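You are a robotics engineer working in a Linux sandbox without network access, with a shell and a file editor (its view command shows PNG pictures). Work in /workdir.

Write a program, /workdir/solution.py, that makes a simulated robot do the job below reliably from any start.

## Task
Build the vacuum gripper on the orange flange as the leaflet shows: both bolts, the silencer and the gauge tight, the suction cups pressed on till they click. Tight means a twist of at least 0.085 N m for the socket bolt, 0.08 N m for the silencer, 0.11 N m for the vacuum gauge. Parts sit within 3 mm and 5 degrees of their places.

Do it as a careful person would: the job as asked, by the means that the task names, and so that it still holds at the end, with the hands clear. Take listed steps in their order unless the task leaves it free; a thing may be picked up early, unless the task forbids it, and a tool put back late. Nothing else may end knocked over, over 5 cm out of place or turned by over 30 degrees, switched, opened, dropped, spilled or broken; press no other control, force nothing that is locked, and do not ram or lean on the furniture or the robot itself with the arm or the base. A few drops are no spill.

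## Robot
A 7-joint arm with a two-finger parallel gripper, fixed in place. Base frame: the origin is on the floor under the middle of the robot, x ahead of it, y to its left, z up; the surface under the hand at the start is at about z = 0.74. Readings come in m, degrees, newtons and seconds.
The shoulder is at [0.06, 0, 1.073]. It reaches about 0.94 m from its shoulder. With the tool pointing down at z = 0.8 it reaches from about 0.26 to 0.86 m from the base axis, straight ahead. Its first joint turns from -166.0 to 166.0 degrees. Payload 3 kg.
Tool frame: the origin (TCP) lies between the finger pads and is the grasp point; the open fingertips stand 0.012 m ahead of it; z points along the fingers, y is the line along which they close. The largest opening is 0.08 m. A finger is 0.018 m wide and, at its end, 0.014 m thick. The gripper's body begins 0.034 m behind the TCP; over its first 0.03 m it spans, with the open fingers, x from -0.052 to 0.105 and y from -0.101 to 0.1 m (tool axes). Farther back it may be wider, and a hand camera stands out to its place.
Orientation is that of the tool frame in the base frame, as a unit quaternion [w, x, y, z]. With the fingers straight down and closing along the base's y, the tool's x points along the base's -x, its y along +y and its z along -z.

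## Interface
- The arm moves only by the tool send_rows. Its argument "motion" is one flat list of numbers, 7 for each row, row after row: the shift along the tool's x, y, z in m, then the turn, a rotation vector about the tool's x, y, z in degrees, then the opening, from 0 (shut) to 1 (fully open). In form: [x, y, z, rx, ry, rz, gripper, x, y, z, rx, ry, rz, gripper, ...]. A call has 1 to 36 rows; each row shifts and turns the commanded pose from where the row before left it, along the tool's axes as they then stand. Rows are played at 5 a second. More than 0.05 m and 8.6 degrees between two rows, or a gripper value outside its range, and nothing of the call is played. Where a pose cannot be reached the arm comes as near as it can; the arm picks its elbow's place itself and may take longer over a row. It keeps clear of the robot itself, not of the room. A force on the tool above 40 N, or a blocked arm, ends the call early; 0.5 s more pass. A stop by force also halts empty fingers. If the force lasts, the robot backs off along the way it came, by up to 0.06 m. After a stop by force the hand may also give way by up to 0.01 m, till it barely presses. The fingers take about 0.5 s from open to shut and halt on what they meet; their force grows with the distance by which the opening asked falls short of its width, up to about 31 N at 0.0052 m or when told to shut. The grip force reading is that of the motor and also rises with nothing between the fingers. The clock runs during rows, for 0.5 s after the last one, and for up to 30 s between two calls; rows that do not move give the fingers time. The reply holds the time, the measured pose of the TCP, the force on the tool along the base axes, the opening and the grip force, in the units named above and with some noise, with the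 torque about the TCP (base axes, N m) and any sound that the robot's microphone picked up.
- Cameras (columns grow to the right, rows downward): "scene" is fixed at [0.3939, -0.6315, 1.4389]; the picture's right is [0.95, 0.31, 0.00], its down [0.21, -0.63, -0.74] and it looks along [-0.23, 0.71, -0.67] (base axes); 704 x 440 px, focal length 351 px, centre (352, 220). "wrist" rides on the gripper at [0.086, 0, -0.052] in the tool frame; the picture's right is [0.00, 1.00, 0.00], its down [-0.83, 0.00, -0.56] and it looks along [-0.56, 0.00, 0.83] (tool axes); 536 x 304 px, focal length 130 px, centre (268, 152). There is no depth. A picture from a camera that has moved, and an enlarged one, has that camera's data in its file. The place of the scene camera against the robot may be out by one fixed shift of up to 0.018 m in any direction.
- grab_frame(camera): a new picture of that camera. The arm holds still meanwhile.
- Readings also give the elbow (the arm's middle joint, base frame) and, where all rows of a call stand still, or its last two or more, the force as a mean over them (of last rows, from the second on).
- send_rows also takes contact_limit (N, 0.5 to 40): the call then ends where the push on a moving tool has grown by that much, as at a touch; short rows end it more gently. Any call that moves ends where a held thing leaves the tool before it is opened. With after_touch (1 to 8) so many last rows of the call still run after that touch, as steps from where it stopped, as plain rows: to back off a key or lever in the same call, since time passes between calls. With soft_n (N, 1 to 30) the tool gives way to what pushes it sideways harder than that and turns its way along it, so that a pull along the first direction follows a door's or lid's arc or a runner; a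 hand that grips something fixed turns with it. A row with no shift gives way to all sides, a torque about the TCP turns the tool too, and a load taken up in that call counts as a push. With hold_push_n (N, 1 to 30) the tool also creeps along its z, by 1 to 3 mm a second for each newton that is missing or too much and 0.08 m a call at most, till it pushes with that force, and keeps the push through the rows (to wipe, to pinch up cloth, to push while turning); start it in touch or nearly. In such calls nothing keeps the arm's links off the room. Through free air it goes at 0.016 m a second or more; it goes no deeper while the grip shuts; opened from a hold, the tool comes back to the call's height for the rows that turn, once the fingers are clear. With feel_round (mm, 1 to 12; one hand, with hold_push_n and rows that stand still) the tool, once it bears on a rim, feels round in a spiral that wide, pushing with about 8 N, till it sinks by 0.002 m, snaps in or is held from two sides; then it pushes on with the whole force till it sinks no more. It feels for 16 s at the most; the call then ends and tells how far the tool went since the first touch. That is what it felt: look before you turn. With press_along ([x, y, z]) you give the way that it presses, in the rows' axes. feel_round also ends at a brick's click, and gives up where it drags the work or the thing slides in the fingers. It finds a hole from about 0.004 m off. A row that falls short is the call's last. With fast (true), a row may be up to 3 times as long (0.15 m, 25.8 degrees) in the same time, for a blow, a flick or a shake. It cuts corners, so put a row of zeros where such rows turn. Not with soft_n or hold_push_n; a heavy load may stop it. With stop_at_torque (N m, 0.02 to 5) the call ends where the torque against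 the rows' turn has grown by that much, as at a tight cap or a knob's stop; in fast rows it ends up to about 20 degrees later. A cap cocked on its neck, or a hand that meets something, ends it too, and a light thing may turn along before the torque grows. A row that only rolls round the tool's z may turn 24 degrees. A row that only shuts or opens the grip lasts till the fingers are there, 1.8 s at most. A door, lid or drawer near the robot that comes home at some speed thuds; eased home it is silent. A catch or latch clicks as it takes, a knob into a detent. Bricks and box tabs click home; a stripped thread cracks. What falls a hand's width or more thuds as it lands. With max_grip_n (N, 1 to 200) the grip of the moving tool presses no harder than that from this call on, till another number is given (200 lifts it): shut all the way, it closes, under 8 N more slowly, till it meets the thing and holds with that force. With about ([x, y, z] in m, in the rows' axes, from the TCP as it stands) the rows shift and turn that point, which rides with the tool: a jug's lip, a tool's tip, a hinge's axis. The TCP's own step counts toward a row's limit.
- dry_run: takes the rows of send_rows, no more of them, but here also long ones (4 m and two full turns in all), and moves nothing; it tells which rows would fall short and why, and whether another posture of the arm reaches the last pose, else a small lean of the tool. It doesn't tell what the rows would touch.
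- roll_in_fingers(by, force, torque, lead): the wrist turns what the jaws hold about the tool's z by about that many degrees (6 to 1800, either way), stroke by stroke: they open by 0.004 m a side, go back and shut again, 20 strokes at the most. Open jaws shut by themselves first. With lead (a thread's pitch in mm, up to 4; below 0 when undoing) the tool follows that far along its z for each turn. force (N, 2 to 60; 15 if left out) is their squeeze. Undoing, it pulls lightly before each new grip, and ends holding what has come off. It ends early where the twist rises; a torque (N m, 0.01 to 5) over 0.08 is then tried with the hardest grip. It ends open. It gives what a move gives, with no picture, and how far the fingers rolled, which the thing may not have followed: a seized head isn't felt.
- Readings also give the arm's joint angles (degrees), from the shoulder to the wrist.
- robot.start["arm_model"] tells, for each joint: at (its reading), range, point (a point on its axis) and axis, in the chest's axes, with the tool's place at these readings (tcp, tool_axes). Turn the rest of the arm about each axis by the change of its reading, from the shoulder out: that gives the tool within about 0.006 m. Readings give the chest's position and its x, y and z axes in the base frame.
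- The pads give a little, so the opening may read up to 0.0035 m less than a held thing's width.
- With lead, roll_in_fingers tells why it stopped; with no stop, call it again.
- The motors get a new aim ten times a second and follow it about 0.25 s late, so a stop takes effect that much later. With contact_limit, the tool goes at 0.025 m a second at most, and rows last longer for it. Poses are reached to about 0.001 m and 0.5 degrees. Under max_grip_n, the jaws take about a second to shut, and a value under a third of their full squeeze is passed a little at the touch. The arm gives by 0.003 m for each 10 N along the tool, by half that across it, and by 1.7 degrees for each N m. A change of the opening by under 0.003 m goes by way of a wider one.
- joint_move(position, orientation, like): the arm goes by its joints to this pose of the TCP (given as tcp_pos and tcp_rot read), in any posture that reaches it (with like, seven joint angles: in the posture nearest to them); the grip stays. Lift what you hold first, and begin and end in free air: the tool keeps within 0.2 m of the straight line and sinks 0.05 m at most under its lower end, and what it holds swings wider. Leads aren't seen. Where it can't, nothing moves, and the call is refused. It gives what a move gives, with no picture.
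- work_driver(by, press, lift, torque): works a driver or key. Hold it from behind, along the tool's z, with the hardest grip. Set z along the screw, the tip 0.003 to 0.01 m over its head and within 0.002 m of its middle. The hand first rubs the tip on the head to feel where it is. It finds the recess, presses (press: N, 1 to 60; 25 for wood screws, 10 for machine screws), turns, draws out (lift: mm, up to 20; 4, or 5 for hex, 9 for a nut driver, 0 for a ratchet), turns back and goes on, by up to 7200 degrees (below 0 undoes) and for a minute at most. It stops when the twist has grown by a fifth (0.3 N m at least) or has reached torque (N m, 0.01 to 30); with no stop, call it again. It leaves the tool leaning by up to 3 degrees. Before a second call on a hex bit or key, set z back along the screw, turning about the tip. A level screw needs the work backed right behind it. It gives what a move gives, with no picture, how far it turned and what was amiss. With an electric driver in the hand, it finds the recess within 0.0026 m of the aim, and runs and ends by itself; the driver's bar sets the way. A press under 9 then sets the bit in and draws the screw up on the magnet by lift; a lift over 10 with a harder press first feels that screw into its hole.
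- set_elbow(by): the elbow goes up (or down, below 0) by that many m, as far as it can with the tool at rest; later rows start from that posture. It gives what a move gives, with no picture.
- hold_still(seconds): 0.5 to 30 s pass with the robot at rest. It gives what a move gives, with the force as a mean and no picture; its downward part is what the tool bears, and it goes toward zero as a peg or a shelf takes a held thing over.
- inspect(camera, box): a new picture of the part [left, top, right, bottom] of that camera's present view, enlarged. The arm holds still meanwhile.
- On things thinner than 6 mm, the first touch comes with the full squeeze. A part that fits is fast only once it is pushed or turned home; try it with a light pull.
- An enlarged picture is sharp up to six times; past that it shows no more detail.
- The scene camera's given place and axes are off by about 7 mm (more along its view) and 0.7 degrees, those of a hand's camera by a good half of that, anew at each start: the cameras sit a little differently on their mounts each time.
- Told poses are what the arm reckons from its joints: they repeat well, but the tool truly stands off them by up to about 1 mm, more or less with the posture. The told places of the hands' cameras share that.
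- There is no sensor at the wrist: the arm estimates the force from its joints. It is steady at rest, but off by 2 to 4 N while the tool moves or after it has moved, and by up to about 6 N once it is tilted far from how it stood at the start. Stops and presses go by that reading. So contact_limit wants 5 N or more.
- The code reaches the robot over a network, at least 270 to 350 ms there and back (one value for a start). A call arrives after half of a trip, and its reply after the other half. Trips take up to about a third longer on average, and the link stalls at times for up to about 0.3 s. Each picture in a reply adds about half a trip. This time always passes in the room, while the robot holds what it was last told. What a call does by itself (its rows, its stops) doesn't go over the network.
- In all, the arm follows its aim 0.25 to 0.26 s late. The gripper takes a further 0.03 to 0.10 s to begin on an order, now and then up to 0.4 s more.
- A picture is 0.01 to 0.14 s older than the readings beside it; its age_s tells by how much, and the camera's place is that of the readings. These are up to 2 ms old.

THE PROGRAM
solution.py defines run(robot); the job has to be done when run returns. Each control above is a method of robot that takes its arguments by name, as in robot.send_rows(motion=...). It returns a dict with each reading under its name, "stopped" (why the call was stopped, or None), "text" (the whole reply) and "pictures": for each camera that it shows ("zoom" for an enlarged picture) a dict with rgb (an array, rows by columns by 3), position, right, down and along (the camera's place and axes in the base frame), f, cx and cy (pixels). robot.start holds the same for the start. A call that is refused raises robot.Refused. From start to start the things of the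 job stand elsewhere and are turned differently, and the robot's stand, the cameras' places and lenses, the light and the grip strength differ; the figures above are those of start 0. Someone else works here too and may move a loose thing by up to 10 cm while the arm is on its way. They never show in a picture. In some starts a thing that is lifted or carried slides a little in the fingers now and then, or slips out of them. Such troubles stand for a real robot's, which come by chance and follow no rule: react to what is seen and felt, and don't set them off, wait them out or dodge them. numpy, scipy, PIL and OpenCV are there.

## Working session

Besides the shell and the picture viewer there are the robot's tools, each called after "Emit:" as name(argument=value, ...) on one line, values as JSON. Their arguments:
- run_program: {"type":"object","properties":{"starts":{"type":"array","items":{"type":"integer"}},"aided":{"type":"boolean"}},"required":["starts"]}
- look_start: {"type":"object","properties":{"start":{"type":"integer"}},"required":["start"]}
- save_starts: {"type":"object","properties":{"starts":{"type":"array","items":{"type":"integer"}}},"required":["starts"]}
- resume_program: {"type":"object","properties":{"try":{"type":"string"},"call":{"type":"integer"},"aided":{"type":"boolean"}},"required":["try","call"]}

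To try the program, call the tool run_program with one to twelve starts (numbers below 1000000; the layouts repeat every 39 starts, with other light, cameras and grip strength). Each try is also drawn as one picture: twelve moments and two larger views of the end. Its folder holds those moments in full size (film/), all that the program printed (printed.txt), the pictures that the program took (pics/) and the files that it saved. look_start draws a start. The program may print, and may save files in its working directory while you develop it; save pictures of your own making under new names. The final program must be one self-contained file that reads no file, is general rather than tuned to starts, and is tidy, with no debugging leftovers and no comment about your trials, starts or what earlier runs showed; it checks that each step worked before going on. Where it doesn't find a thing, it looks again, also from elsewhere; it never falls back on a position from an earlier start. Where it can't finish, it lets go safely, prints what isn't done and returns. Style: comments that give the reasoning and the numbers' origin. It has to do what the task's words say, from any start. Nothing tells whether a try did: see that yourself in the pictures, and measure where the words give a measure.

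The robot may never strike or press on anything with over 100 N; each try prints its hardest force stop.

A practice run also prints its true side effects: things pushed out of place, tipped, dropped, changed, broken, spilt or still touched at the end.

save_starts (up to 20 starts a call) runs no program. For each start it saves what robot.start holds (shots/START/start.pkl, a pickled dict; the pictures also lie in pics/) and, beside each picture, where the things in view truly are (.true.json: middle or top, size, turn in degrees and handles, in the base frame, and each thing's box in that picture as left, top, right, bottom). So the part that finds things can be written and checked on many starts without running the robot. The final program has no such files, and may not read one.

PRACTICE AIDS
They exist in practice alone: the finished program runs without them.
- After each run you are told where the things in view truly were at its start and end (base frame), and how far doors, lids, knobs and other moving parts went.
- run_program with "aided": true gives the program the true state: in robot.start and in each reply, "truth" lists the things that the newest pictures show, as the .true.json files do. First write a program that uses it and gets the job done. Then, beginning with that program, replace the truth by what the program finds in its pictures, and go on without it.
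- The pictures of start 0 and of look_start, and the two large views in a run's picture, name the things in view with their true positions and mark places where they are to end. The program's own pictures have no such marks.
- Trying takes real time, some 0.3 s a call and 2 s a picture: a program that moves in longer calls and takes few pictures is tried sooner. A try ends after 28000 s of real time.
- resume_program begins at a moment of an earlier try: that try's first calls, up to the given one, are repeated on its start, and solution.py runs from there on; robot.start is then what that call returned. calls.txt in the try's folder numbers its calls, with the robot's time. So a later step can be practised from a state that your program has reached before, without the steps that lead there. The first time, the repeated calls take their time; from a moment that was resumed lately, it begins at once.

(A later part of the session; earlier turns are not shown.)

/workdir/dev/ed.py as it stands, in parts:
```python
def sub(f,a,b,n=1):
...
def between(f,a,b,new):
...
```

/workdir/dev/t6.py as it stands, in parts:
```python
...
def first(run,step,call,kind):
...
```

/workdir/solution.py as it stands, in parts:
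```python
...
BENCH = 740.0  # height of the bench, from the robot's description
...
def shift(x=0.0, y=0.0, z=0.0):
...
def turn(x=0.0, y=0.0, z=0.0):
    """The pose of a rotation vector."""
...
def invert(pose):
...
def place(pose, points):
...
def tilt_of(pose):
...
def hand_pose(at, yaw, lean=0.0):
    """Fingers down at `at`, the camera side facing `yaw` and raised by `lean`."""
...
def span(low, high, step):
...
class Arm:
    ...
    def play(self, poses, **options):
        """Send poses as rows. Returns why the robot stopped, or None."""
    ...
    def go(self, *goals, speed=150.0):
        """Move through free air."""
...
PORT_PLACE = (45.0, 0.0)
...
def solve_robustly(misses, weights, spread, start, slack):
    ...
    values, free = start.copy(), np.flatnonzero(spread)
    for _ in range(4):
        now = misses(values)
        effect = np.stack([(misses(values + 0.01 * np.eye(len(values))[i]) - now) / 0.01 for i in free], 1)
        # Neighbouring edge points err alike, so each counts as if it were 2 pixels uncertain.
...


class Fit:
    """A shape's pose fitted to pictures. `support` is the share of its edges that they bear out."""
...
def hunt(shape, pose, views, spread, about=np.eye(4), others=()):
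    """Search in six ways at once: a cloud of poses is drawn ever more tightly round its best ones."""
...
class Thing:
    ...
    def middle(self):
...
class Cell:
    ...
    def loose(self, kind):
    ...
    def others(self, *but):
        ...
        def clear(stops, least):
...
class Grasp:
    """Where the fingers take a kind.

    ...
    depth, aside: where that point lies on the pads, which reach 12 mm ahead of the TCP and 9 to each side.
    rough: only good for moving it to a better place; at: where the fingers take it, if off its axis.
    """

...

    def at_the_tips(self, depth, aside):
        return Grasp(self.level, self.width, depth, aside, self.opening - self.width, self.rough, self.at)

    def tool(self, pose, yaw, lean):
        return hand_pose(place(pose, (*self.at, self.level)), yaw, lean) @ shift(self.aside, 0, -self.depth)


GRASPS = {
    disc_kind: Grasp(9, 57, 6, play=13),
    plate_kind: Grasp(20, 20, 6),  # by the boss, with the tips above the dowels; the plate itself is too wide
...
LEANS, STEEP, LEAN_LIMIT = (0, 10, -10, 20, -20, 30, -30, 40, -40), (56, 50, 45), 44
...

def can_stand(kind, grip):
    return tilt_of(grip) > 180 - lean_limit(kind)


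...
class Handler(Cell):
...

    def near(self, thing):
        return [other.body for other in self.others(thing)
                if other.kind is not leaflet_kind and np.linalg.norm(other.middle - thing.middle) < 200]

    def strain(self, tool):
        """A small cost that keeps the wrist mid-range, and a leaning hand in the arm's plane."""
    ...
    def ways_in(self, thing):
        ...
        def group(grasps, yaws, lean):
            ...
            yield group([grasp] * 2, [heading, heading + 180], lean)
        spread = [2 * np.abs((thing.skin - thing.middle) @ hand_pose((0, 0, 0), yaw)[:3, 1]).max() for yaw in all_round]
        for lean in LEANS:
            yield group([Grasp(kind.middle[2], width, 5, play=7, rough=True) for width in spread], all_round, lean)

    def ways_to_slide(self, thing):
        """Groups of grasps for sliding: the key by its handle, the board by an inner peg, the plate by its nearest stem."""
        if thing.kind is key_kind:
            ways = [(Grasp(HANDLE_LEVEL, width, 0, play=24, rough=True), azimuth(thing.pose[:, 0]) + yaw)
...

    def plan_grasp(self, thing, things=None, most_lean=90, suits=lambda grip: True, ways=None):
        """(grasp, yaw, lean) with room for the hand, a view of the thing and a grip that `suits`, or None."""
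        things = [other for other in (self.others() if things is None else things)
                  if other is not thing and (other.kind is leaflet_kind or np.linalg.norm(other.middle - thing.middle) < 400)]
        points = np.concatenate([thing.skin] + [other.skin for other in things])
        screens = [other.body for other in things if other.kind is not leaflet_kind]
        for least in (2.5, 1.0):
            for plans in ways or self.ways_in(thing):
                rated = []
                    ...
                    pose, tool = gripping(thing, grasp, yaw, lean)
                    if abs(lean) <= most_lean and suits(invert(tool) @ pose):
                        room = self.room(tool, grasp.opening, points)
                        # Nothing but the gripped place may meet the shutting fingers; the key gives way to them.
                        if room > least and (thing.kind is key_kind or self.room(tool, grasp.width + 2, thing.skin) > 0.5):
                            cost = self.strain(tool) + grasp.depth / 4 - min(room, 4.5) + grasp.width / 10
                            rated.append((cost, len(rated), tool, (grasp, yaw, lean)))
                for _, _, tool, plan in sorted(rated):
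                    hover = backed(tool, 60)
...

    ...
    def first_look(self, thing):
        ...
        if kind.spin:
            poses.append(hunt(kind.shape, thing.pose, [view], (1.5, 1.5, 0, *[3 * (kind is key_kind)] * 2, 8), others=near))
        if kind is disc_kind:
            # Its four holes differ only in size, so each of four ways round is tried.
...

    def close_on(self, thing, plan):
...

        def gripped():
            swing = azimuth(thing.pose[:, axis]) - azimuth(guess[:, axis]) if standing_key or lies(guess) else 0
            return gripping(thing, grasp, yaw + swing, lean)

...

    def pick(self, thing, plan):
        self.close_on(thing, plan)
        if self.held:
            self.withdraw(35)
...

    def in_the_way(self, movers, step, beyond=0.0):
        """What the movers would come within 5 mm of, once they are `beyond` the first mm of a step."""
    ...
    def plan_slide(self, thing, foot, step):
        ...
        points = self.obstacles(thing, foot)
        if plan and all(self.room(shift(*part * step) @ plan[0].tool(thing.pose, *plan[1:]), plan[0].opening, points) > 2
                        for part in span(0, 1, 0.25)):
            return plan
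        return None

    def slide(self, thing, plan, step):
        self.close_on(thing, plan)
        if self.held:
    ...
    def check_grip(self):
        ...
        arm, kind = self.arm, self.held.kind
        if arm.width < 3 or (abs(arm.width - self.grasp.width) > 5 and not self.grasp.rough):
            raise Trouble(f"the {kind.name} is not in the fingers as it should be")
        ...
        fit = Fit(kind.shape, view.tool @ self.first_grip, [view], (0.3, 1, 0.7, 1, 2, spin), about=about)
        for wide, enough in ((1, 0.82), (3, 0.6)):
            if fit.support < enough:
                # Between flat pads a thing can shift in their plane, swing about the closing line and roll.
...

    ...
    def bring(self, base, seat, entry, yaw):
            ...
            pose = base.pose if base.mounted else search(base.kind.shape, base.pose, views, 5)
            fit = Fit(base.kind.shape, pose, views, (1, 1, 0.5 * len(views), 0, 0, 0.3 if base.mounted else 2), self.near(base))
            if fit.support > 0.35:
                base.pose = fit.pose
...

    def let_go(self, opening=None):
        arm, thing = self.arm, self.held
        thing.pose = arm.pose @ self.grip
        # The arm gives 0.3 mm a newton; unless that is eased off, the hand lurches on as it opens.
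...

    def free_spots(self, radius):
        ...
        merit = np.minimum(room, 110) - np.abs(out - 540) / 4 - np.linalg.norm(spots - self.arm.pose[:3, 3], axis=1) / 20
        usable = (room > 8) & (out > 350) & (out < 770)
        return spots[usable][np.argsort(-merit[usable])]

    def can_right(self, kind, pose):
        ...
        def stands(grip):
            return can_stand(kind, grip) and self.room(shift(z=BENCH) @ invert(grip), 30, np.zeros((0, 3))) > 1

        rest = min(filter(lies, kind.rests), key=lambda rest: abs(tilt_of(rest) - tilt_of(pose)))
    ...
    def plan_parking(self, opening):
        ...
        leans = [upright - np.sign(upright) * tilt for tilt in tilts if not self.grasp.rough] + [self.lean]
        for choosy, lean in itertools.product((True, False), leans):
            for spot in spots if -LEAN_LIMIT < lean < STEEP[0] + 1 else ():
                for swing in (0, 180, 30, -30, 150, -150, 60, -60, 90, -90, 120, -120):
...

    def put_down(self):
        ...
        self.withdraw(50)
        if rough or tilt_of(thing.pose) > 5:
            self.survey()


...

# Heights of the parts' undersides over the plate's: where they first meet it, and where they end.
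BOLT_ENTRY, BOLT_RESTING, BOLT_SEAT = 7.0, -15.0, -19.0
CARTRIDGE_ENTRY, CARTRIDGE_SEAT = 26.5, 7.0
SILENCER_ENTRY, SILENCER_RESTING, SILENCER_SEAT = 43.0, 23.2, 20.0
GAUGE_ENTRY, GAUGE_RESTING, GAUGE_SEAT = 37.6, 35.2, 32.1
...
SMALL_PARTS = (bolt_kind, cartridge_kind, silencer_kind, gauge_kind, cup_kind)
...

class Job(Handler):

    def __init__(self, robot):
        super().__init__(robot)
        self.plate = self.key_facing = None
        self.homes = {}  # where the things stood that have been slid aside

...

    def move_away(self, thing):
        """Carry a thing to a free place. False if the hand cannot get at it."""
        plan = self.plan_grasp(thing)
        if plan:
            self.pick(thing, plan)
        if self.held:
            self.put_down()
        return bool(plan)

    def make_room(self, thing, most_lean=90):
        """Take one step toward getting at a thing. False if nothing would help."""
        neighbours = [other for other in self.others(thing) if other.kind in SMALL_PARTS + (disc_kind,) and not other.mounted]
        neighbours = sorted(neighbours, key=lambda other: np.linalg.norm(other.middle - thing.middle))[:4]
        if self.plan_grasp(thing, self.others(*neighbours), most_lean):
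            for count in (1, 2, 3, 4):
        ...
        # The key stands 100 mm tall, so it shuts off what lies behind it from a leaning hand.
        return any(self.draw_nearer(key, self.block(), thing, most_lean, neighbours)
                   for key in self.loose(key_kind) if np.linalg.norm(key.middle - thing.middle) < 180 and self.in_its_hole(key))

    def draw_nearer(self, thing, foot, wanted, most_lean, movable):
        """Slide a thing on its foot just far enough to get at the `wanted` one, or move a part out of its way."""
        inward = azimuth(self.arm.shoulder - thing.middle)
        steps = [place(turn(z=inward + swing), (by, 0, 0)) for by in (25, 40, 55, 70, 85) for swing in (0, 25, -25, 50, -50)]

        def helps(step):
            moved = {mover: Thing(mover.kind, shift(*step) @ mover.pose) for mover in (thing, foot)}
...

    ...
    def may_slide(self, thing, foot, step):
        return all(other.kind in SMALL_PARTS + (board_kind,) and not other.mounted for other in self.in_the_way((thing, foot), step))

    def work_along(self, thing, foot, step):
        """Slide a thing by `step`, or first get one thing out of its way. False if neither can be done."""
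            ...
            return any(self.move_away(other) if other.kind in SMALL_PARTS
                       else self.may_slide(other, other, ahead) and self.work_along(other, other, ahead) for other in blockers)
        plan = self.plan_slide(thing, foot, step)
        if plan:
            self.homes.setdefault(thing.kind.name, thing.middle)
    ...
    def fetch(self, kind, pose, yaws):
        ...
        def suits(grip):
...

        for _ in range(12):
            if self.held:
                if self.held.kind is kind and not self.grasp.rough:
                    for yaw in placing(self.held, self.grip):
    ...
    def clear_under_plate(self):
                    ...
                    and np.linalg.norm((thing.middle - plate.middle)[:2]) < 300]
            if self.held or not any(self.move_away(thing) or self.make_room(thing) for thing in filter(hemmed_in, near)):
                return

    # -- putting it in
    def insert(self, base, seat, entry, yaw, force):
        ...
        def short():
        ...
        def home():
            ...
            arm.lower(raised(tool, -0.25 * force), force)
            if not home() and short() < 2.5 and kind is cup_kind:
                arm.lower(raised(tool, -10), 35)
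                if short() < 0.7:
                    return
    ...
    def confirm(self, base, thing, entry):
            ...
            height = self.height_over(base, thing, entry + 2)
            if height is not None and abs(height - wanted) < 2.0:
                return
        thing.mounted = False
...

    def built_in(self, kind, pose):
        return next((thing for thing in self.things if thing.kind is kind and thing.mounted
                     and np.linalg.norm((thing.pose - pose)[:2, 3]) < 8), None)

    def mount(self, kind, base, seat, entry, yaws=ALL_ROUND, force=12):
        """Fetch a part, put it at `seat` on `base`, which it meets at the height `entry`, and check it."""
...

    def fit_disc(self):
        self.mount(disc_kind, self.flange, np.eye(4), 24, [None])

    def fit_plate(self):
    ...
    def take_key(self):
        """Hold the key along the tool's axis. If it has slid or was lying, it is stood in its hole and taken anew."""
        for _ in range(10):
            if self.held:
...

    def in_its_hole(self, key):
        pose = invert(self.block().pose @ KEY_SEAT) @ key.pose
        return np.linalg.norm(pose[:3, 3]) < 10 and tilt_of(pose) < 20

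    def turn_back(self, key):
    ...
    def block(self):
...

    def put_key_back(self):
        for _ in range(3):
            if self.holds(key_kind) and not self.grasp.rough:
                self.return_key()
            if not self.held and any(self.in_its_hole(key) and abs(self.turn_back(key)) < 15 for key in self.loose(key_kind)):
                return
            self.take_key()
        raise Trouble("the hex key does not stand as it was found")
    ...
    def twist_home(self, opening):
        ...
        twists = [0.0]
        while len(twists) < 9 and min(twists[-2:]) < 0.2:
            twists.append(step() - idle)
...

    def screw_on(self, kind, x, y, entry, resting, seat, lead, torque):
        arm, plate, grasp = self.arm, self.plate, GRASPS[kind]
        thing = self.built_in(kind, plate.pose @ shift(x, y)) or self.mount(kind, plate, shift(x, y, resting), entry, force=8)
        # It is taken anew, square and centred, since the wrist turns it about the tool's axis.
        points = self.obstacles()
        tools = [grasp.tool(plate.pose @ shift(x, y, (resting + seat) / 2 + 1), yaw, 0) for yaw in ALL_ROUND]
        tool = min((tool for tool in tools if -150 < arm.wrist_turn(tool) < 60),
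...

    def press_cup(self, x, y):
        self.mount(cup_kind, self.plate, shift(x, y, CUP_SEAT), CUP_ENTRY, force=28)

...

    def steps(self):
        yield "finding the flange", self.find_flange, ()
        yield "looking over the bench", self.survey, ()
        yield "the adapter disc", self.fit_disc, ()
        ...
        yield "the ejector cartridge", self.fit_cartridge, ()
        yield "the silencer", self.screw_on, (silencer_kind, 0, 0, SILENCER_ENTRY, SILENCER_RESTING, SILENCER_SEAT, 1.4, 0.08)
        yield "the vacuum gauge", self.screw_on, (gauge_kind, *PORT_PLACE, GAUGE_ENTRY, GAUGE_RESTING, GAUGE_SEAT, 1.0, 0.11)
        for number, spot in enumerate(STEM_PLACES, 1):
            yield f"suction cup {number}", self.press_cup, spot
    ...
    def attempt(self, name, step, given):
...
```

```bash
cd /workdir && sed -n 420,470p src/90_job.py; cat src/10_geometry.py src/20_arm.py; cat build.sh dv.sh
```

```text
                    self.held = None
        if not self.held:
            arm.jaws(60)
        if self.flange:
            self.survey(thorough)
        # The trouble may have come from the way that a part is held, so a small one is taken afresh.
        if self.held and self.held.kind in SMALL_PARTS:
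            self.put_down()

    def attempt(self, name, step, given):
        for count in range(6):
            try:
                if count:
                    self.recover(thorough=count > 1)
                step(*given)
                return True
            except (Trouble, self.arm.robot.Refused) as trouble:
                print(f"{name}: {trouble}")
        return False

    def give_up(self):
        """Leave nothing in the fingers."""
        for way in (self.recover, self.return_key if self.holds(key_kind) else self.put_down):
            try:
                if self.held:
                    way()
            except (Trouble, self.arm.robot.Refused) as trouble:
                print(f"letting go: {trouble}")

    def work(self):
        steps = list(self.steps())
        while steps and self.attempt(*steps[0]):
            steps.pop(0)
        if self.held:
            self.give_up()
        self.arm.play(self.arm.line(raised(self.arm.aim, 60), 100))
        print("Not done: " + ", ".join(name for name, _, _ in steps) if steps else "The gripper is built.")


def run(robot):
    Job(robot).work()
"""Build the vacuum gripper on the orange flange, in the order of the leaflet.

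The hand camera is calibrated on the flange and then looks over the bench. Things are found by
their colours, and measured by fitting their outlines to close-ups: before they are gripped, in
the fingers, and over their seats. Each step is checked by sight, depth, twist or sound. After
any trouble the bench is looked over again and the step is tried anew.

Lengths are in mm and angles in degrees; only the calls to the robot use metres.
A pose is a 4 x 4 matrix. A part's own frame has its origin in the middle of its
underside, with z up as it stands in the finished gripper.
"""
import contextlib
import itertools

import cv2
import numpy as np
from scipy import ndimage
from scipy.spatial import cKDTree
from scipy.spatial.transform import Rotation

BENCH = 740.0  # height of the bench, from the robot's description
UP = np.array([0.0, 0.0, 1.0])


class Trouble(Exception):
    """A step did not work; the text says what was seen or felt."""


# ---------------------------------------------------------------- poses

def shift(x=0.0, y=0.0, z=0.0):
    pose = np.eye(4)
    pose[:3, 3] = x, y, z
    return pose


def turn(x=0.0, y=0.0, z=0.0):
    """The pose of a rotation vector."""
    pose = np.eye(4)
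    pose[:3, :3] = cv2.Rodrigues(np.radians([x, y, z]))[0]
    return pose


def nudge(six):
    """The pose of a shift (three numbers) and a rotation vector (three more)."""
    return shift(*six[:3]) @ turn(*six[3:])


def invert(pose):
    back = np.eye(4)
    back[:3, :3] = pose[:3, :3].T
    back[:3, 3] = -pose[:3, 3] @ pose[:3, :3]
    return back


def place(pose, points):
    return np.asarray(points, float) @ pose[:3, :3].T + pose[:3, 3]


def rotation_of(pose):
    return Rotation.from_matrix(pose[:3, :3]).as_rotvec(degrees=True)


def gap(a, b):
    """Distance and angle between two poses."""
    step = invert(a) @ b
    return np.linalg.norm(step[:3, 3]), np.linalg.norm(rotation_of(step))


def azimuth(vector):
    return np.degrees(np.arctan2(vector[1], vector[0]))


def wrap(angle, low=-180.0):
    """The same angle within the full turn that begins at `low`."""
    return (angle - low) % 360.0 + low


def tilt_of(pose):
    return np.degrees(np.arccos(np.clip(pose[2, 2], -1, 1)))


def hand_pose(at, yaw, lean=0.0):
    """Fingers down at `at`, the camera side facing `yaw` and raised by `lean`."""
    return shift(*at) @ turn(z=yaw) @ turn(x=180) @ turn(y=lean)


def yaw_of(tool):
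    """Where the camera side faces; read off the closing line, which stays level."""
    return azimuth(tool[:3, 1]) + 90.0


def raised(pose, by):
    return shift(z=by) @ pose


def backed(tool, by):
    """The tool drawn back along its fingers."""
    return tool @ shift(z=-by)


def grid(*axes):
    return np.stack(np.meshgrid(*axes, indexing="ij"), -1)


def span(low, high, step):
    """Even steps from `low` to `high`, none longer than `step`."""
    return np.linspace(low, high, max(2, int(np.ceil(abs(high - low) / step)) + 1))


# ---------------------------------------------------------------- the arm

class Arm:
    """Moves in base coordinates, on top of the robot's relative rows."""

    def __init__(self, robot):
        self.robot = robot
        start = robot.start
        model = start["arm_model"]
        chest = 1000 * np.array(start["chest position"])
        self.rest = np.array(model["at"])
        self.limits = np.array(model["range"])
        self.axes = np.array(model["axis"])
        self.pivots = 1000 * np.array(model["point"]) + chest
        self.rest_tool = shift(*(1000 * np.array(model["tcp"]) + chest))
        self.rest_tool[:3, :3] = np.array(model["tool_axes"]).T
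        self.shoulder = self.pivots[0]
        self.sounds, self.cut = [], 0.0
        self.note(start)
        self.aim = self.pose.copy()  # the commanded pose, from which the next row counts
        self.opening = 80.0

    def note(self, reply):
        """Take over the readings of a reply."""
        self.reply = reply
        w, x, y, z = reply["tcp_rot"]
        self.pose = shift(*(1000 * np.array(reply["tcp_pos"])))
        self.pose[:3, :3] = Rotation.from_quat([x, y, z, w]).as_matrix()
        self.width = 1000 * reply["width"]
        self.force = np.array(reply.get("mean force", reply["wrist_force"]))
        self.sounds += [str(reply["heard"])] if "heard" in reply else []
        # The wrist turns from -209 to 119 degrees; paths cut the circle in the gap between.
        # With the elbow swung aside the gap lies elsewhere, so the cut keeps clear of the present pose.
        now = wrap(self.wrist_turn(self.pose), reply["joint angles"][6] - 180)
        self.cut = np.clip(-225, now - 350, now - 10)
        return reply

    def call(self, name, **given):
        return self.note(getattr(self.robot, name)(**given))

    # -- kinematics, for planning only

    def forward(self, angles):
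        """The tool's pose, and the joints' pivots and axes, at these joint angles."""
        chain, pivots, axes = np.eye(4), [], []
        for axis, pivot, by in zip(self.axes, self.pivots, angles - self.rest):
            pivots.append(place(chain, pivot))
            axes.append(chain[:3, :3] @ axis)
            joint = turn(*(axis * by))
            joint[:3, 3] = pivot - joint[:3, :3] @ pivot
            chain = chain @ joint
        return chain @ self.rest_tool, np.array(pivots), np.array(axes)

    def wrist_turn(self, tool):
        """About what the last joint reads at this pose."""
        return wrap(azimuth(tool[:3, 3] - self.shoulder) + 180 - yaw_of(tool), self.cut)

    def posture(self, tool):
        """Joint angles and pivots for a pose with the elbow up, or None if it is out of easy reach."""
        angles = np.array([azimuth(tool[:3, 3] - self.shoulder), 25, 0, 100, 0, 60, self.wrist_turn(tool)])
        # The third joint swings the elbow aside, which it does only as far as it must.
        damping = np.diag([25.0, 25, 4000, 25, 200, 25, 25])
        for _ in range(30):
            now, pivots, axes = self.forward(angles)
            miss = np.r_[tool[:3, 3] - now[:3, 3], 300 * np.radians(rotation_of(tool @ invert(now)))]
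            if np.linalg.norm(miss) < 0.5:
                break
            effect = np.c_[np.cross(axes, now[:3, 3] - pivots), 300 * axes]
            step = np.linalg.solve(effect @ effect.T + damping, effect @ miss)
            angles += np.degrees(step) * min(1.0, 0.5 / np.abs(step).max())
        else:
            return None
        inside = (angles > self.limits[:, 0] + 5).all() and (angles < self.limits[:, 1] - 5).all()
        # The arm is straight when its elbow reads 27 degrees. A forearm rolled far may flip a wrist bent little.
        easy = angles[3] > 38 and abs(angles[4]) < (68 if angles[5] > 45 else 55)
        return (angles, pivots) if inside and easy else None

    # -- moving

    def between(self, start, goal, steps):
        """Poses along a straight line; the hand turns the way round that its wrist allows."""
        yaws = yaw_of(start), yaw_of(goal)
        swing = wrap(azimuth(goal[:3, 3] - self.shoulder) - azimuth(start[:3, 3] - self.shoulder))
        spin = swing - self.wrist_turn(goal) + self.wrist_turn(start)
        first, last = (turn(z=-yaw) @ shift(*-pose[:3, 3]) @ pose for yaw, pose in zip(yaws, (start, goal)))
        tip = rotation_of(invert(first) @ last)
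        count = steps(np.linalg.norm(goal[:3, 3] - start[:3, 3]), abs(spin) + np.linalg.norm(tip))
        return [shift(*(start[:3, 3] + part * (goal[:3, 3] - start[:3, 3]))) @ turn(z=yaws[0] + part * spin)
                @ first @ turn(*(part * tip)) for part in np.arange(1, count + 1) / count]

    def play(self, poses, **options):
        """Send poses as rows. Returns why the robot stopped, or None."""
        for begin in range(0, len(poses), 36):
            motion = []
            for pose in poses[begin:begin + 36]:
                step = invert(self.aim) @ pose
                motion += [*(step[:3, 3] / 1000), *rotation_of(step), self.opening / 80]
                self.aim = pose
            reply = self.call("send_rows", motion=[float(value) for value in motion], **options)
            if reply["stopped"] or "out of reach" in reply["text"]:
                self.aim = self.pose.copy()
                return reply["stopped"] or "it is out of reach"
        return None

    def leave_to(self, name, **given):
        """Call a control that moves the hand by itself, and take over where it ends."""
        reply = self.call(name, **given)
        self.aim = self.pose.copy()
        return reply

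    def line(self, goal, speed, start=None):
        """Rows to the goal at `speed` mm a second; the robot plays five a second, of 8.6 degrees at most."""
        return self.between(self.aim if start is None else start, goal,
                            lambda far, angle: max(1, int(np.ceil(max(5 * far / speed, angle / 8.0)))))

    def go(self, *goals, speed=150.0):
        """Move through free air; a miss of over 6 mm, where 1 is usual, means that something is amiss."""
        poses = []
        for goal in goals:
            poses += self.line(goal, speed, poses[-1] if poses else None)
        stopped = self.play(poses)
        if not stopped and not self.arrived():
            self.call("hold_still", seconds=0.5)
            if not self.arrived() and np.linalg.norm(self.force) < 9:
                # Nothing is in the way, so the robot's aim has drifted from the one kept here.
                self.aim = self.pose.copy()
                stopped = self.play(self.line(goals[-1], 30))
        if stopped or not self.arrived(6.0):
            self.aim = self.pose.copy()
            raise Trouble(f"the arm did not get where it was sent ({stopped or 'it fell short'})")

    def lag(self):
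        """How far the hand stands sideways from its aim."""
        return (self.aim - self.pose)[:3, 3] * [1, 1, 0]

    def home_in(self, goal, back, point=(0, 0, 0), within=0.35):
        """Come in, against the direction `back`, so that `point` of the tool really stands where the goal has it.

        Friction leaves the joints up to 2 mm off their aim, and tiny moves stick. The miss stays
        the same during a descent, so it is read off and the descent is repeated with it allowed for.
        """
        bias = self.lag()
        for attempt in range(5):
            self.go(shift(*bias) @ goal, speed=20)
            miss = place(self.pose, point) - place(goal, point)
            if (np.hypot(*miss[:2]) < within + 0.08 * attempt and abs(miss[2]) < 1.0) or attempt == 4:
                return
            bias -= miss
            self.go(shift(*(bias + 7 * back)) @ goal, speed=35)

    def lower(self, goal, force, speed=12.0):
        """Go straight down to the goal's height, or until something pushes back with `force`."""
        self.play(self.line(raised(self.aim, goal[2, 3] - self.aim[2, 3]), speed), contact_limit=force)

    def arrived(self, within=2.5):
        """Whether the hand is at its aim; a degree counts as 2.7 mm, which it makes at the wrist."""
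        far, angle = gap(self.pose, self.aim)
        return far < within and angle < within / 2.7

    def jaws(self, opening, force=None):
        """Set the fingers; an opening of 0 grips with `force` newtons."""
        self.opening = float(np.clip(opening, 0, 80))
        self.play([self.aim] * 2, **({"max_grip_n": force} if force else {}))


#!/bin/bash
cd /workdir; cat src/*.py "$@" > solution.py; python3 -m py_compile solution.py
#!/bin/bash
cd /workdir; ./build.sh dev/dbg.py dev/x1.py "$@"
```

```bash
cd /workdir && cat src/70_cell.py; cat dev/ed.py; awk 'length>120 {print FILENAME": "FNR": "length}' src/*.py
```

```text
# ---------------------------------------------------------------- knowing the bench and moving over it

class Cell:
    """The arm, its camera and what is known of the things on the bench."""

    def __init__(self, robot):
        self.arm = Arm(robot)
        self.camera = HandCamera(self.arm)
        self.things = []
        self.flange = self.bench = self.cloth = self.search = None
        # The thing in the fingers, its pose in the tool's frame (now and at first), and how it was taken.
        self.held = self.grip = self.first_grip = self.grasp = self.lean = None

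    def loose(self, kind):
        return [thing for thing in self.things if thing.kind is kind and not thing.mounted]

    def holds(self, kind):
        return self.held is not None and self.held.kind is kind

    def others(self, *but):
        """All things but these and the held one."""
        return [thing for thing in self.things if thing is not self.held and thing not in but]

    def distance(self, thing):
        return np.linalg.norm((thing.middle - self.arm.shoulder)[:2])

    def obstacles(self, *but):
        return np.concatenate([np.zeros((0, 3))] + [thing.skin for thing in self.others(*but)])

    # -- clearance

    def room(self, tool, opening, points, load=False):
        """The least gap between `points` or the bench and a hand that comes in along its own axis."""
        slabs = np.array(finger_slabs(opening) + HAND_SLABS, float)
        if load:
            skin = place(self.grip, self.held.kind.skin)
            slabs = np.r_[slabs, [[skin.min(0), skin.max(0)]]]
        lowest = (tool[2, 3] + (slabs * tool[2, :3]).min(1).sum(1)).min() - BENCH
        local = place(invert(tool), points)
        local = local[(np.abs(local[:, :2]) < 150).all(1) & (local[:, 2] < slabs[:, 1, 2].max() + 30)]
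        slabs[:, 0, 2] = -1000
        outside = np.maximum(np.maximum(slabs[:, :1] - local, local - slabs[:, 1:]), 0)
        return min(np.sqrt((outside ** 2).sum(2).min(initial=900)), 3 * lowest)

    def reachable(self, tool, points):
        """Whether the arm gets there with its wrist, some 65 mm in radius, clear of everything."""
        posture = self.arm.posture(tool)
        if posture is None:
            return False
        wrist = posture[1][5]
        return wrist[2] > BENCH + 100 and np.linalg.norm(points - wrist, axis=1).min() > 90

    def can_set_down(self, tool, points, rise):
        """Whether the arm can come down to a pose from `rise` above it, and then draw back along the fingers."""
        return all(self.reachable(pose, points) for pose in (tool, raised(tool, rise), backed(tool, 55)))

    def within_reach(self, tool, radius):
        """The same pose, drawn in to at most `radius` from the shoulder."""
        out = (tool[:3, 3] - self.arm.shoulder) * [1, 1, 0]
        return shift(*(out * min(0.0, radius / np.linalg.norm(out) - 1))) @ tool

    def route(self, start, goal):
        """Stops on the way up, across and down to the goal, no higher than is needed to pass over everything."""
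        arm, points = self.arm, self.obstacles()

        def room(tool):
            return self.room(tool, max(arm.width, arm.opening), points, self.held is not None)

        def clear(stops, least):
            return all(room(tool) > least for a, b in zip(stops, stops[1:])
                       for tool in arm.between(a, b, lambda far, angle: 1 + int(max(far / 10, angle / 5))))

        def climb(tool, height):
            # The hand crosses upright and short of full stretch, where it is free to turn.
            top = self.within_reach(hand_pose((*tool[:2, 3], height), yaw_of(tool)), 740)
            firsts = [raised(tool, np.clip(height - tool[2, 3], 0, rise)) for rise in (30, 0, 60, 100)]
            firsts += [backed(tool, 50)] * int(height - tool[2, 3] > 50)
            # An arm near full stretch cannot rise straight up, so it goes as little of that way as it may.
            for first in sorted(firsts, key=lambda first: 0 if arm.posture(first) else 1 + gap(tool, first)[0]):
                if clear([tool, first, top], min(room(tool) - 1, 5)):
                    return [tool, first, top]
            return None

        for height in max(start[2, 3], goal[2, 3]) + np.arange(0, 300, 15):
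            up, down = climb(start, height), climb(goal, height)
            if up and down and clear([up[-1], down[-1]], 14):
                stops = up + down[::-1]
                return [stop for before, stop in zip(stops, stops[1:]) if max(gap(before, stop)) > 0.01]
        raise Trouble("there is no clear way for the hand")

    def travel(self, goal):
        self.arm.go(*self.route(self.arm.aim, goal) or [goal], speed=200)

    def untwist(self):
        """Near its own shoulder the arm can wind up between its first and third joints; this unwinds it."""
        arm = self.arm
        if abs(arm.reply["joint angles"][2]) > 70:
            # In a move by its joints the hand may sink by 50 mm, and the leaflet stands 265 mm tall.
            arm.play(arm.line(raised(arm.aim, BENCH + 340 + 100 * bool(self.held) - arm.aim[2, 3]), 150))
            tool = self.within_reach(hand_pose(arm.aim[:3, 3], azimuth(arm.shoulder - arm.aim[:3, 3])), 650)
            x, y, z, w = Rotation.from_matrix(tool[:3, :3]).as_quat().tolist()
            like = [azimuth(tool[:3, 3] - arm.shoulder), 20.0, 0.0, 90.0, 0.0, 70.0, 0.0]
            arm.leave_to("joint_move", position=(tool[:3, 3] / 1000).tolist(), orientation=[w, x, y, z],
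                         like=[float(angle) for angle in like])

    # -- looking

    def paint(self, view):
        """Sort a picture's pixels into paints, leaving out the fingers and what they hold."""
        sort_paints(view, self.cloth)
        tool = self.camera.tool_at(view)
        wipe(view, Shape(slabs=finger_slabs(self.arm.width)), tool)
        if self.held:
            wipe(view, self.held.kind.shape, tool @ self.grip)
        return view

    def look_at(self, *bodies):
        """A close-up of (shape, pose) bodies; it knows what the hand hides in it."""
        points = np.concatenate([place(pose, shape.skin(8)) for shape, pose in bodies])
        margin = dots((-6, 6), (-6, 6), (-6, 6))
        view = self.camera.close_up((points[:, None] + margin).reshape(-1, 3))
        view.tool = self.camera.tool_at(view)
        view.screens = [(hand_shape(self.arm.width), view.tool)]
        return view

    def check_bench(self):
        """See that the loose things near the hand are still there: none may show bare bench instead."""
        view = self.paint(self.camera.whole())
        for thing in self.others():
            if not thing.mounted and np.linalg.norm((thing.middle - self.arm.pose[:3, 3])[:2]) < 200:
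                seen = paints_at(view, place(thing.pose, thing.kind.patches[0][1]))
                if (seen & CLOTH > 0).mean() > 0.85:
                    raise Trouble(f"the {thing.kind.name} has been moved")

    def look_for_flange(self):
        """About where the flange is; if it does not show from here, the arm rises and swings round to look."""
        arm = self.arm
        lookout = self.within_reach(hand_pose((*arm.aim[:2, 3], BENCH + 330), yaw_of(arm.aim)), 550)
        for swing in (None, 0, 30, 60, 30, 0, -30, -60):
            if swing is not None:
                arm.go(shift(*arm.shoulder) @ turn(z=swing) @ shift(*-arm.shoulder) @ lookout)
            score, spot = spot_flange(self.camera.whole())
            if score > 0.02:  # the flange scores 0.03 to 0.13, other orange things under 0.01
                return np.array([*spot[:2], FLANGE_TOP])
        raise Trouble("the orange flange is not to be seen")

    def find_flange(self):
        """Find the flange, and calibrate the hand camera on it."""
        arm, camera = self.arm, self.camera
        spot = self.look_for_flange()
        facing = azimuth(spot - arm.shoulder) + 180
        arm.go(self.within_reach(hand_pose(spot + 200 * UP, facing) @ shift(x=20), 740), speed=200)
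        view = camera.close_up(spot + dots((-90, 90), (-90, 90), (-40, 0)))
        pose = search(FLANGE_FACE, shift(*spot), [view], 55)
        pose = best_of(FLANGE, spun(pose @ turn(z=facing + 90), 90, 1.5), [view], blur=0.8)
        pose = Fit(FLANGE, pose, [view], (3, 3, 5, 0, 0, 3)).pose
        pose = raised(pose, FLANGE_TOP - pose[2, 3])
        # Four quarter turns of the wrist show the camera's shift; two looks from farther back show its tilt.
        views = []
        for swing, back, up in ((90, 0, 95), (0, 0, 95), (0, 70, 110), (-90, 70, 95), (-90, 0, 95), (-180, 0, 95)):
            arm.go(self.within_reach(hand_pose(pose[:3, 3] + up * UP, facing - swing) @ shift(x=-back), 775), speed=200)
            views.append(camera.close_up(place(pose, dots((-55, 55), (-45, 45), (-42, 0)))))
        # The flange is screwed down square to the bench, so its pose serves as the bench's frame too.
        camera.correction, self.bench = calibrate(views, pose)
        for view in views:
            view.pose = view.told @ camera.correction
        # Its two ways round differ only in which dowel is the thick one.
        pose = max((self.bench, self.bench @ turn(z=180)), key=lambda pose: Fit(
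            DOWELS, pose, views, (0.1, 0.1, 1, 0, 0, 0.1), [(FLANGE_FACE, pose)], (0.6, 0.4)).support)
        self.flange = Thing(flange_kind, pose, mounted=True)
        self.things = [self.flange]

    def survey(self, thorough=False):
        """Look over the bench from 280 mm up and find all that is not yet built in.

        Four places along the bench show all of it. Six more are tried if a thing is missing, or to be `thorough`.
        """
        known = [thing for thing in self.things if thing.mounted or thing.perched]
        wanted = [(kind, count - sum(thing.kind is kind for thing in known + [self.held] if thing))
                  for kind, count in INVENTORY]
        views = []
        for places in (((-170, -30), (40, -30), (250, -30), (0, 110)),
                       ((-230, 90), (-330, -130), (-60, -170), (190, -170), (400, -130), (260, 90))):
            for x, y in places:
                tool = hand_pose(place(self.bench, (x, y, 230)), azimuth(self.bench[:, 0]) - 90)
                tool = self.within_reach(tool, 740)
                if self.arm.posture(tool):
                    self.travel(tool)
                    views.append(self.camera.mosaic())
                    self.untwist()
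            if self.cloth is None:
                # Most of the bench round the flange is bare, so the median there is the bench's own tint.
                ground = grid(span(-200, 300, 10), span(-200, 150, 10), [-50])[:, :, 0]
                pixels = views[1].project(place(self.bench, ground))
                self.cloth = np.median(views[1].sample(tints(views[1]), pixels)[views[1].shows(pixels)], 0)
            self.search = Search([self.paint(view) for view in views], self.bench, known)
            if not any(thing.kind is leaflet_kind for thing in known):
                # The leaflet leans back somewhere behind the flange; it is only needed as an obstacle.
                pose, _ = sweep(leaflet_kind, turn(x=-34), self.bench @ shift(0, 220, -50), views, 100, 60)
                self.search.add(Thing(leaflet_kind, pose, mounted=True))
            missing = thorough
            for kind, count in wanted:
                if count and self.search.find(kind, count) < count:
                    missing = True
                elif kind is block_kind:
                    missing |= not self.search.find_key(self.search.things[-1], self.holds(key_kind))
            self.things = self.search.things + [self.held] * bool(self.held)
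            if not missing:
                break


def sub(f,a,b,n=1):
    s=open(f).read(); assert s.count(a)>=1,(f,a); open(f,'w').write(s.replace(a,b) if n==0 else s.replace(a,b,n))
def between(f,a,b,new):
    s=open(f).read(); i=s.index(a); j=s.index(b,i) if b else len(s); open(f,'w').write(s[:i]+new+s[j:])
A,C,S,F,D,L,H,J=[f'/workdir/src/{n}.py' for n in('20_arm','30_camera','40_shapes','50_fit','60_find','70_cell','80_hand','90_job')]
src/80_hand.py: 130: 124
src/80_hand.py: 144: 126
src/80_hand.py: 155: 123
src/80_hand.py: 181: 124
src/80_hand.py: 257: 121
src/80_hand.py: 350: 128
src/80_hand.py: 385: 121
src/90_job.py: 34: 126
src/90_job.py: 45: 128
src/90_job.py: 50: 125
src/90_job.py: 63: 133
src/90_job.py: 70: 127
src/90_job.py: 131: 121
src/90_job.py: 312: 126
src/90_job.py: 342: 126
src/90_job.py: 398: 126
src/90_job.py: 399: 125
```

```bash
cd /workdir && cp -r src /tmp/src_041mid && cat > /tmp/e.py <<'EOF'
exec(open('/workdir/dev/ed.py').read())
# ---- 80_hand
sub(H,'''    rough: only good for moving it to a better place; at: where the fingers take it, if off its axis.
''','''    play: how much wider the fingers open. rough: only good for moving it to a better place.
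    at: where the fingers take it, if off its axis.
''')
sub(H,'''    def at_the_tips(self, depth, aside):
        return''','''    def at_the_tips(self, depth, aside):
        """The same grasp nearer the pads' edge, which keeps a leaning finger off the bench."""
        return''')
sub(H,'''    def tool(self, pose, yaw, lean):
        return''','''    def tool(self, pose, yaw, lean):
        """The tool's pose for this grasp of a thing at `pose`."""
        return''')
sub(H,'''GRASPS = {
''','''# Levels and widths are read off the shapes above.
GRASPS = {
''')
sub(H,'''def can_stand(kind, grip):
''','''def can_stand(kind, grip):
    """Whether the hand can lean far enough to stand up a part that it holds so."""
''')
sub(H,'''    def near(self, thing):
        return''','''    def near(self, thing):
        """The bodies that may hide a thing, or show beside it, in a close-up."""
        return''')
sub(H,'''        spread = [2 * np.abs((thing.skin - thing.middle) @ hand_pose((0, 0, 0), yaw)[:3, 1]).max() for yaw in all_round]
        for lean in LEANS:
            yield group([Grasp(kind.middle[2], width, 5, play=7, rough=True) for width in spread], all_round, lean)
''','''        # Last of all it is taken any way round, only to be moved.
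        skin = thing.skin - thing.middle
        widths = [2 * np.abs(skin @ hand_pose((0, 0, 0), yaw)[:3, 1]).max() for yaw in all_round]
        for lean in LEANS:
            yield group([Grasp(kind.middle[2], width, 5, play=7, rough=True) for width in widths], all_round, lean)
''')
sub(H,'''        """Groups of grasps for sliding: the key by its handle, the board by an inner peg, the plate by its nearest stem."""
''','''        """Groups of grasps for sliding: the key by its handle, the board by an inner peg, the plate by a stem."""
''')
sub(H,'''        things = [other for other in (self.others() if things is None else things)
                  if other is not thing and (other.kind is leaflet_kind or np.linalg.norm(other.middle - thing.middle) < 400)]
''','''        things = [other for other in (self.others() if things is None else things) if other is not thing
                  and (other.kind is leaflet_kind or np.linalg.norm(other.middle - thing.middle) < 400)]
''')
sub(H,'''        for least in (2.5, 1.0):
''','''        # Things are placed to about 1 mm, so that is the least gap allowed, and a wider one is sought first.
        for least in (2.5, 1.0):
''')
sub(H,'''                    if abs(lean) <= most_lean and suits(invert(tool) @ pose):
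                        room = self.room(tool, grasp.opening, points)
                        # Nothing but the gripped place may meet the shutting fingers; the key gives way to them.
                        if room > least and (thing.kind is key_kind or self.room(tool, grasp.width + 2, thing.skin) > 0.5):
                            cost = self.strain(tool) + grasp.depth / 4 - min(room, 4.5) + grasp.width / 10
                            rated.append((cost, len(rated), tool, (grasp, yaw, lean)))
''','''                    if abs(lean) > most_lean or not suits(invert(tool) @ pose):
                        continue
                    room = self.room(tool, grasp.opening, points)
                    # Nothing but the gripped place may meet the shutting fingers; the key gives way to them.
                    if room > least and (thing.kind is key_kind or self.room(tool, grasp.width + 2, thing.skin) > 0.5):
                        cost = self.strain(tool) + grasp.depth / 4 - min(room, 4.5) + grasp.width / 10
                        rated.append((cost, len(rated), tool, (grasp, yaw, lean)))
''')
sub(H,'''            poses.append(hunt(kind.shape, thing.pose, [view], (1.5, 1.5, 0, *[3 * (kind is key_kind)] * 2, 8), others=near))
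''','''            slant = 3 * (kind is key_kind)  # it leans in its hole
            poses.append(hunt(kind.shape, thing.pose, [view], (1.5, 1.5, 0, slant, slant, 8), others=near))
''')
sub(H,'''        def gripped():
''','''        def gripped():
            # Where the thing's heading matters, the hand follows what the close-ups make of it.
''')
sub(H,'''    def pick(self, thing, plan):
''','''    def pick(self, thing, plan):
        """Grip a thing, lift it and see that it has come along."""
''')
sub(H,'''        if plan and all(self.room(shift(*part * step) @ plan[0].tool(thing.pose, *plan[1:]), plan[0].opening, points) > 2
                        for part in span(0, 1, 0.25)):
            return plan
        return None

    def slide(self, thing, plan, step):
''','''        if plan:
            grasp, yaw, lean = plan
            tool = grasp.tool(thing.pose, yaw, lean)
            if all(self.room(shift(*part * step) @ tool, grasp.opening, points) > 2 for part in span(0, 1, 0.25)):
                return plan
        return None

    def slide(self, thing, plan, step):
        """Slide a thing over the bench, and see where it has come to."""
''')
sub(H,'''        if arm.width < 3 or (abs''','''        # The thinnest grasp is 5 mm wide, and the pads give by up to 3.5.
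        if arm.width < 3 or (abs''')
sub(H,'''        for wide, enough in ((1, 0.82), (3, 0.6)):
''','''        # Where the outline fits less well than usual, it is sought farther off, and then farther still.
        for wide, enough in ((1, 0.82), (3, 0.6)):
''')
sub(H,'''            fit = Fit(base.kind.shape, pose, views, (1, 1, 0.5 * len(views), 0, 0, 0.3 if base.mounted else 2), self.near(base))
''','''            spread = 1, 1, 0.5 * len(views), 0, 0, 0.3 if base.mounted else 2
            fit = Fit(base.kind.shape, pose, views, spread, self.near(base))
''')
sub(H,'''        for _ in range(4):
            aimed = self.grip
''','''        # A last look tells whether the part still sits in the fingers as it did when the hand was aimed.
        for _ in range(4):
            aimed = self.grip
''')
sub(H,'''    def let_go(self, opening=None):
''','''    def let_go(self, opening=None):
        """Open the fingers, and return the thing that they held."""
''')
sub(H,'''        usable = (room > 8)''','''        # From 350 to 770 mm out the hand can point down, and lean a good way to either side.
        usable = (room > 8)''')
sub(H,'''            return can_stand(kind, grip) and self.room(shift(z=BENCH) @ invert(grip), 30, np.zeros((0, 3))) > 1
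''','''            return can_stand(kind, grip) and self.room(shift(z=BENCH) @ invert(grip), 30, np.zeros((0, 3))) > 1
''')
sub(H,'''        for choosy, lean in itertools.product((True, False), leans):
''','''        # A place where a lying part can be righted with the next grasp is sought first.
        for choosy, lean in itertools.product((True, False), leans):
''')
sub(H,'''        if rough or tilt_of(thing.pose) > 5:
''','''        # Only a part that was set down upright is sure to be where it was let go.
        if rough or tilt_of(thing.pose) > 5:
''')

# ---- 90_job
sub(J,'''# Heights of the parts' undersides over the plate's: where they first meet it, and where they end.
''','''# Heights of the parts' undersides over the plate's, from the sizes of the parts and their holes:
# where they first meet the plate, where those with a thread rest before they are turned, and where they end.
''')
sub(J,'''class Job(Handler):

''','''class Job(Handler):
    """The leaflet's steps, each with its check."""

''')
sub(J,'''        self.plate = self.key_facing = None
''','''        self.plate = None  # once it is built in
        self.key_facing = None  # how the key's handle was turned when it was found
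''')
sub(J,'''        neighbours = [other for other in self.others(thing) if other.kind in SMALL_PARTS + (disc_kind,) and not other.mounted]
''','''        neighbours = [other for other in self.others(thing)
                      if other.kind in SMALL_PARTS + (disc_kind,) and not other.mounted]
''')
sub(J,'''        return any(self.draw_nearer(key, self.block(), thing, most_lean, neighbours)
                   for key in self.loose(key_kind) if np.linalg.norm(key.middle - thing.middle) < 180 and self.in_its_hole(key))
''','''        return any(self.draw_nearer(key, self.block(), thing, most_lean, neighbours) for key in self.loose(key_kind)
                   if np.linalg.norm(key.middle - thing.middle) < 180 and self.in_its_hole(key))
''')
sub(J,'''        steps = [place(turn(z=inward + swing), (by, 0, 0)) for by in (25, 40, 55, 70, 85) for swing in (0, 25, -25, 50, -50)]
''','''        steps = [place(turn(z=inward + swing), (by, 0, 0))
                 for by in (25, 40, 55, 70, 85) for swing in (0, 25, -25, 50, -50)]
''')
sub(J,'''        return all(other.kind in SMALL_PARTS + (board_kind,) and not other.mounted for other in self.in_the_way((thing, foot), step))
''','''        """Whether all that is in the way of a slide can be got out of it."""
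        return all(other.kind in SMALL_PARTS + (board_kind,) and not other.mounted
                   for other in self.in_the_way((thing, foot), step))
''')
sub(J,'''                       else self.may_slide(other, other, ahead) and self.work_along(other, other, ahead) for other in blockers)
''','''                       else self.may_slide(other, other, ahead) and self.work_along(other, other, ahead)
                       for other in blockers)
''')
sub(J,'''        for _ in range(12):
            if self.held:
''','''        # Each round takes a part, or clears the way to one; a part on its head takes three rounds to right.
        for _ in range(12):
            if self.held:
''')
sub(J,'''            if self.held or not any(self.move_away(thing) or self.make_room(thing) for thing in filter(hemmed_in, near)):
                return
''','''            if self.held or not any(self.move_away(part) or self.make_room(part) for part in filter(hemmed_in, near)):
                return
''')
sub(J,'''            if not home() and short() < 2.5 and kind is cup_kind:
''','''            if not home() and short() < 2.5 and kind is cup_kind:
                # The cup is on its stem but has not clicked; 35 N stays under the robot's own stop at 40.
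''')
sub(J,'''            if height is not None and abs(height - wanted) < 2.0:
''','''            # The task allows 3 mm, of which one is left for the error of the measurement.
            if height is not None and abs(height - wanted) < 2.0:
''')
sub(J,'''    def built_in(self, kind, pose):
''','''    def built_in(self, kind, pose):
        """The part of this kind that has already been put in at `pose`, or None."""
''')
sub(J,'''    def fit_disc(self):
''','''    def fit_disc(self):
        # Disc and plate go on only one way round, and first meet the dowels 24 mm over the flange.
''')
sub(J,'''        """Hold the key along the tool's axis. If it has slid or was lying, it is stood in its hole and taken anew."""
''','''        """Hold the key along the tool's axis. If it has slid or was lying, stand it in its hole and take it anew."""
''')
sub(J,'''    def in_its_hole(self, key):
''','''    def in_its_hole(self, key):
        """Whether the key stands in the drilled block, where it has some play."""
''')
sub(J,'''    def put_key_back(self):
''','''    def put_key_back(self):
        """Leave the key in its hole, turned to within half of the 30 degrees that the task allows."""
''')
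sub(J,'''            if not self.held and any(self.in_its_hole(key) and abs(self.turn_back(key)) < 15 for key in self.loose(key_kind)):
                return
''','''            keys = [] if self.held else self.loose(key_kind)
            if any(self.in_its_hole(key) and abs(self.turn_back(key)) < 15 for key in keys):
                return
''')
sub(J,'''        while len(twists) < 9 and''','''        # 0.2 N m, read twice running, is well over what the task asks of either part.
        while len(twists) < 9 and''')
sub(J,'''    def screw_on(self, kind, x, y, entry, resting, seat, lead, torque):
        arm, plate, grasp = self.arm, self.plate, GRASPS[kind]
        thing = self.built_in(kind, plate.pose @ shift(x, y)) or self.mount(kind, plate, shift(x, y, resting), entry, force=8)
''','''    def screw_on(self, kind, x, y, entry, resting, seat, lead, torque):
        """Set a part on its thread and turn it down, until it bears more than `torque` and shows at its seat."""
        arm, plate, grasp = self.arm, self.plate, GRASPS[kind]
        thing = (self.built_in(kind, plate.pose @ shift(x, y))
                 or self.mount(kind, plate, shift(x, y, resting), entry, force=8))
''')
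sub(J,'''    def press_cup(self, x, y):
''','''    def fit_silencer(self):
        self.screw_on(silencer_kind, 0, 0, SILENCER_ENTRY, SILENCER_RESTING, SILENCER_SEAT, lead=1.4, torque=0.08)

    def fit_gauge(self):
        self.screw_on(gauge_kind, *PORT_PLACE, GAUGE_ENTRY, GAUGE_RESTING, GAUGE_SEAT, lead=1.0, torque=0.11)

    def press_cup(self, x, y):
''')
between(J,'''        yield "the silencer"''','''        for number, spot in enumerate(STEM''','''        yield "the silencer", self.fit_silencer, ()
        yield "the vacuum gauge", self.fit_gauge, ()
''')
sub(J,'''    def steps(self):
''','''    def steps(self):
        """Name, method and arguments of each step, in the leaflet's order."""
''')
sub(J,'''    def attempt(self, name, step, given):
''','''    def attempt(self, name, step, given):
        """Do one step, with a fresh look after each trouble. False if six goes do not get it done."""
''')
sub(J,'''    def work(self):
''','''    def work(self):
        """Go through the steps as far as they work, and end with the hand clear."""
''')
EOF
python3 /tmp/e.py; awk 'length>120 {print FILENAME": "FNR": "length}' src/*.py; ./build.sh; wc -l solution.py; python3 - <<'EOF'
import re
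s=open('/workdir/solution.py').read()
print([s[:m.start()].count('\n') for m in re.finditer(r'\n\n\n\n',s)])
for m in re.finditer(r'\n# -----',s):
    print(repr(s[m.start()-12:m.start()+3]), s[m.start():m.start()+140].split('\n')[1][60:])
print(repr(s[-40:]))
EOF
```

```text
src/80_hand.py: 406: 121
2211 solution.py
[]
'r felt."""\n\n\n# ' ------ poses
'ep)) + 1))\n\n\n# ' ------ the arm
' else {}))\n\n\n# ' ------ pictures
'elf.mount)\n\n\n# ' ------ shapes of the things
'SLABS[:1])\n\n\n# ' ------ fitting shapes to pictures
'alues[6:])\n\n\n# ' ------ finding the things
'port > 0.5\n\n\n# ' ------ knowing the bench and moving over it
'     break\n\n\n# ' ------ picking up and putting down
'f.survey()\n\n\n# ' ------ the job
'\n\ndef run(robot):\n    Job(robot).work()\n'
```

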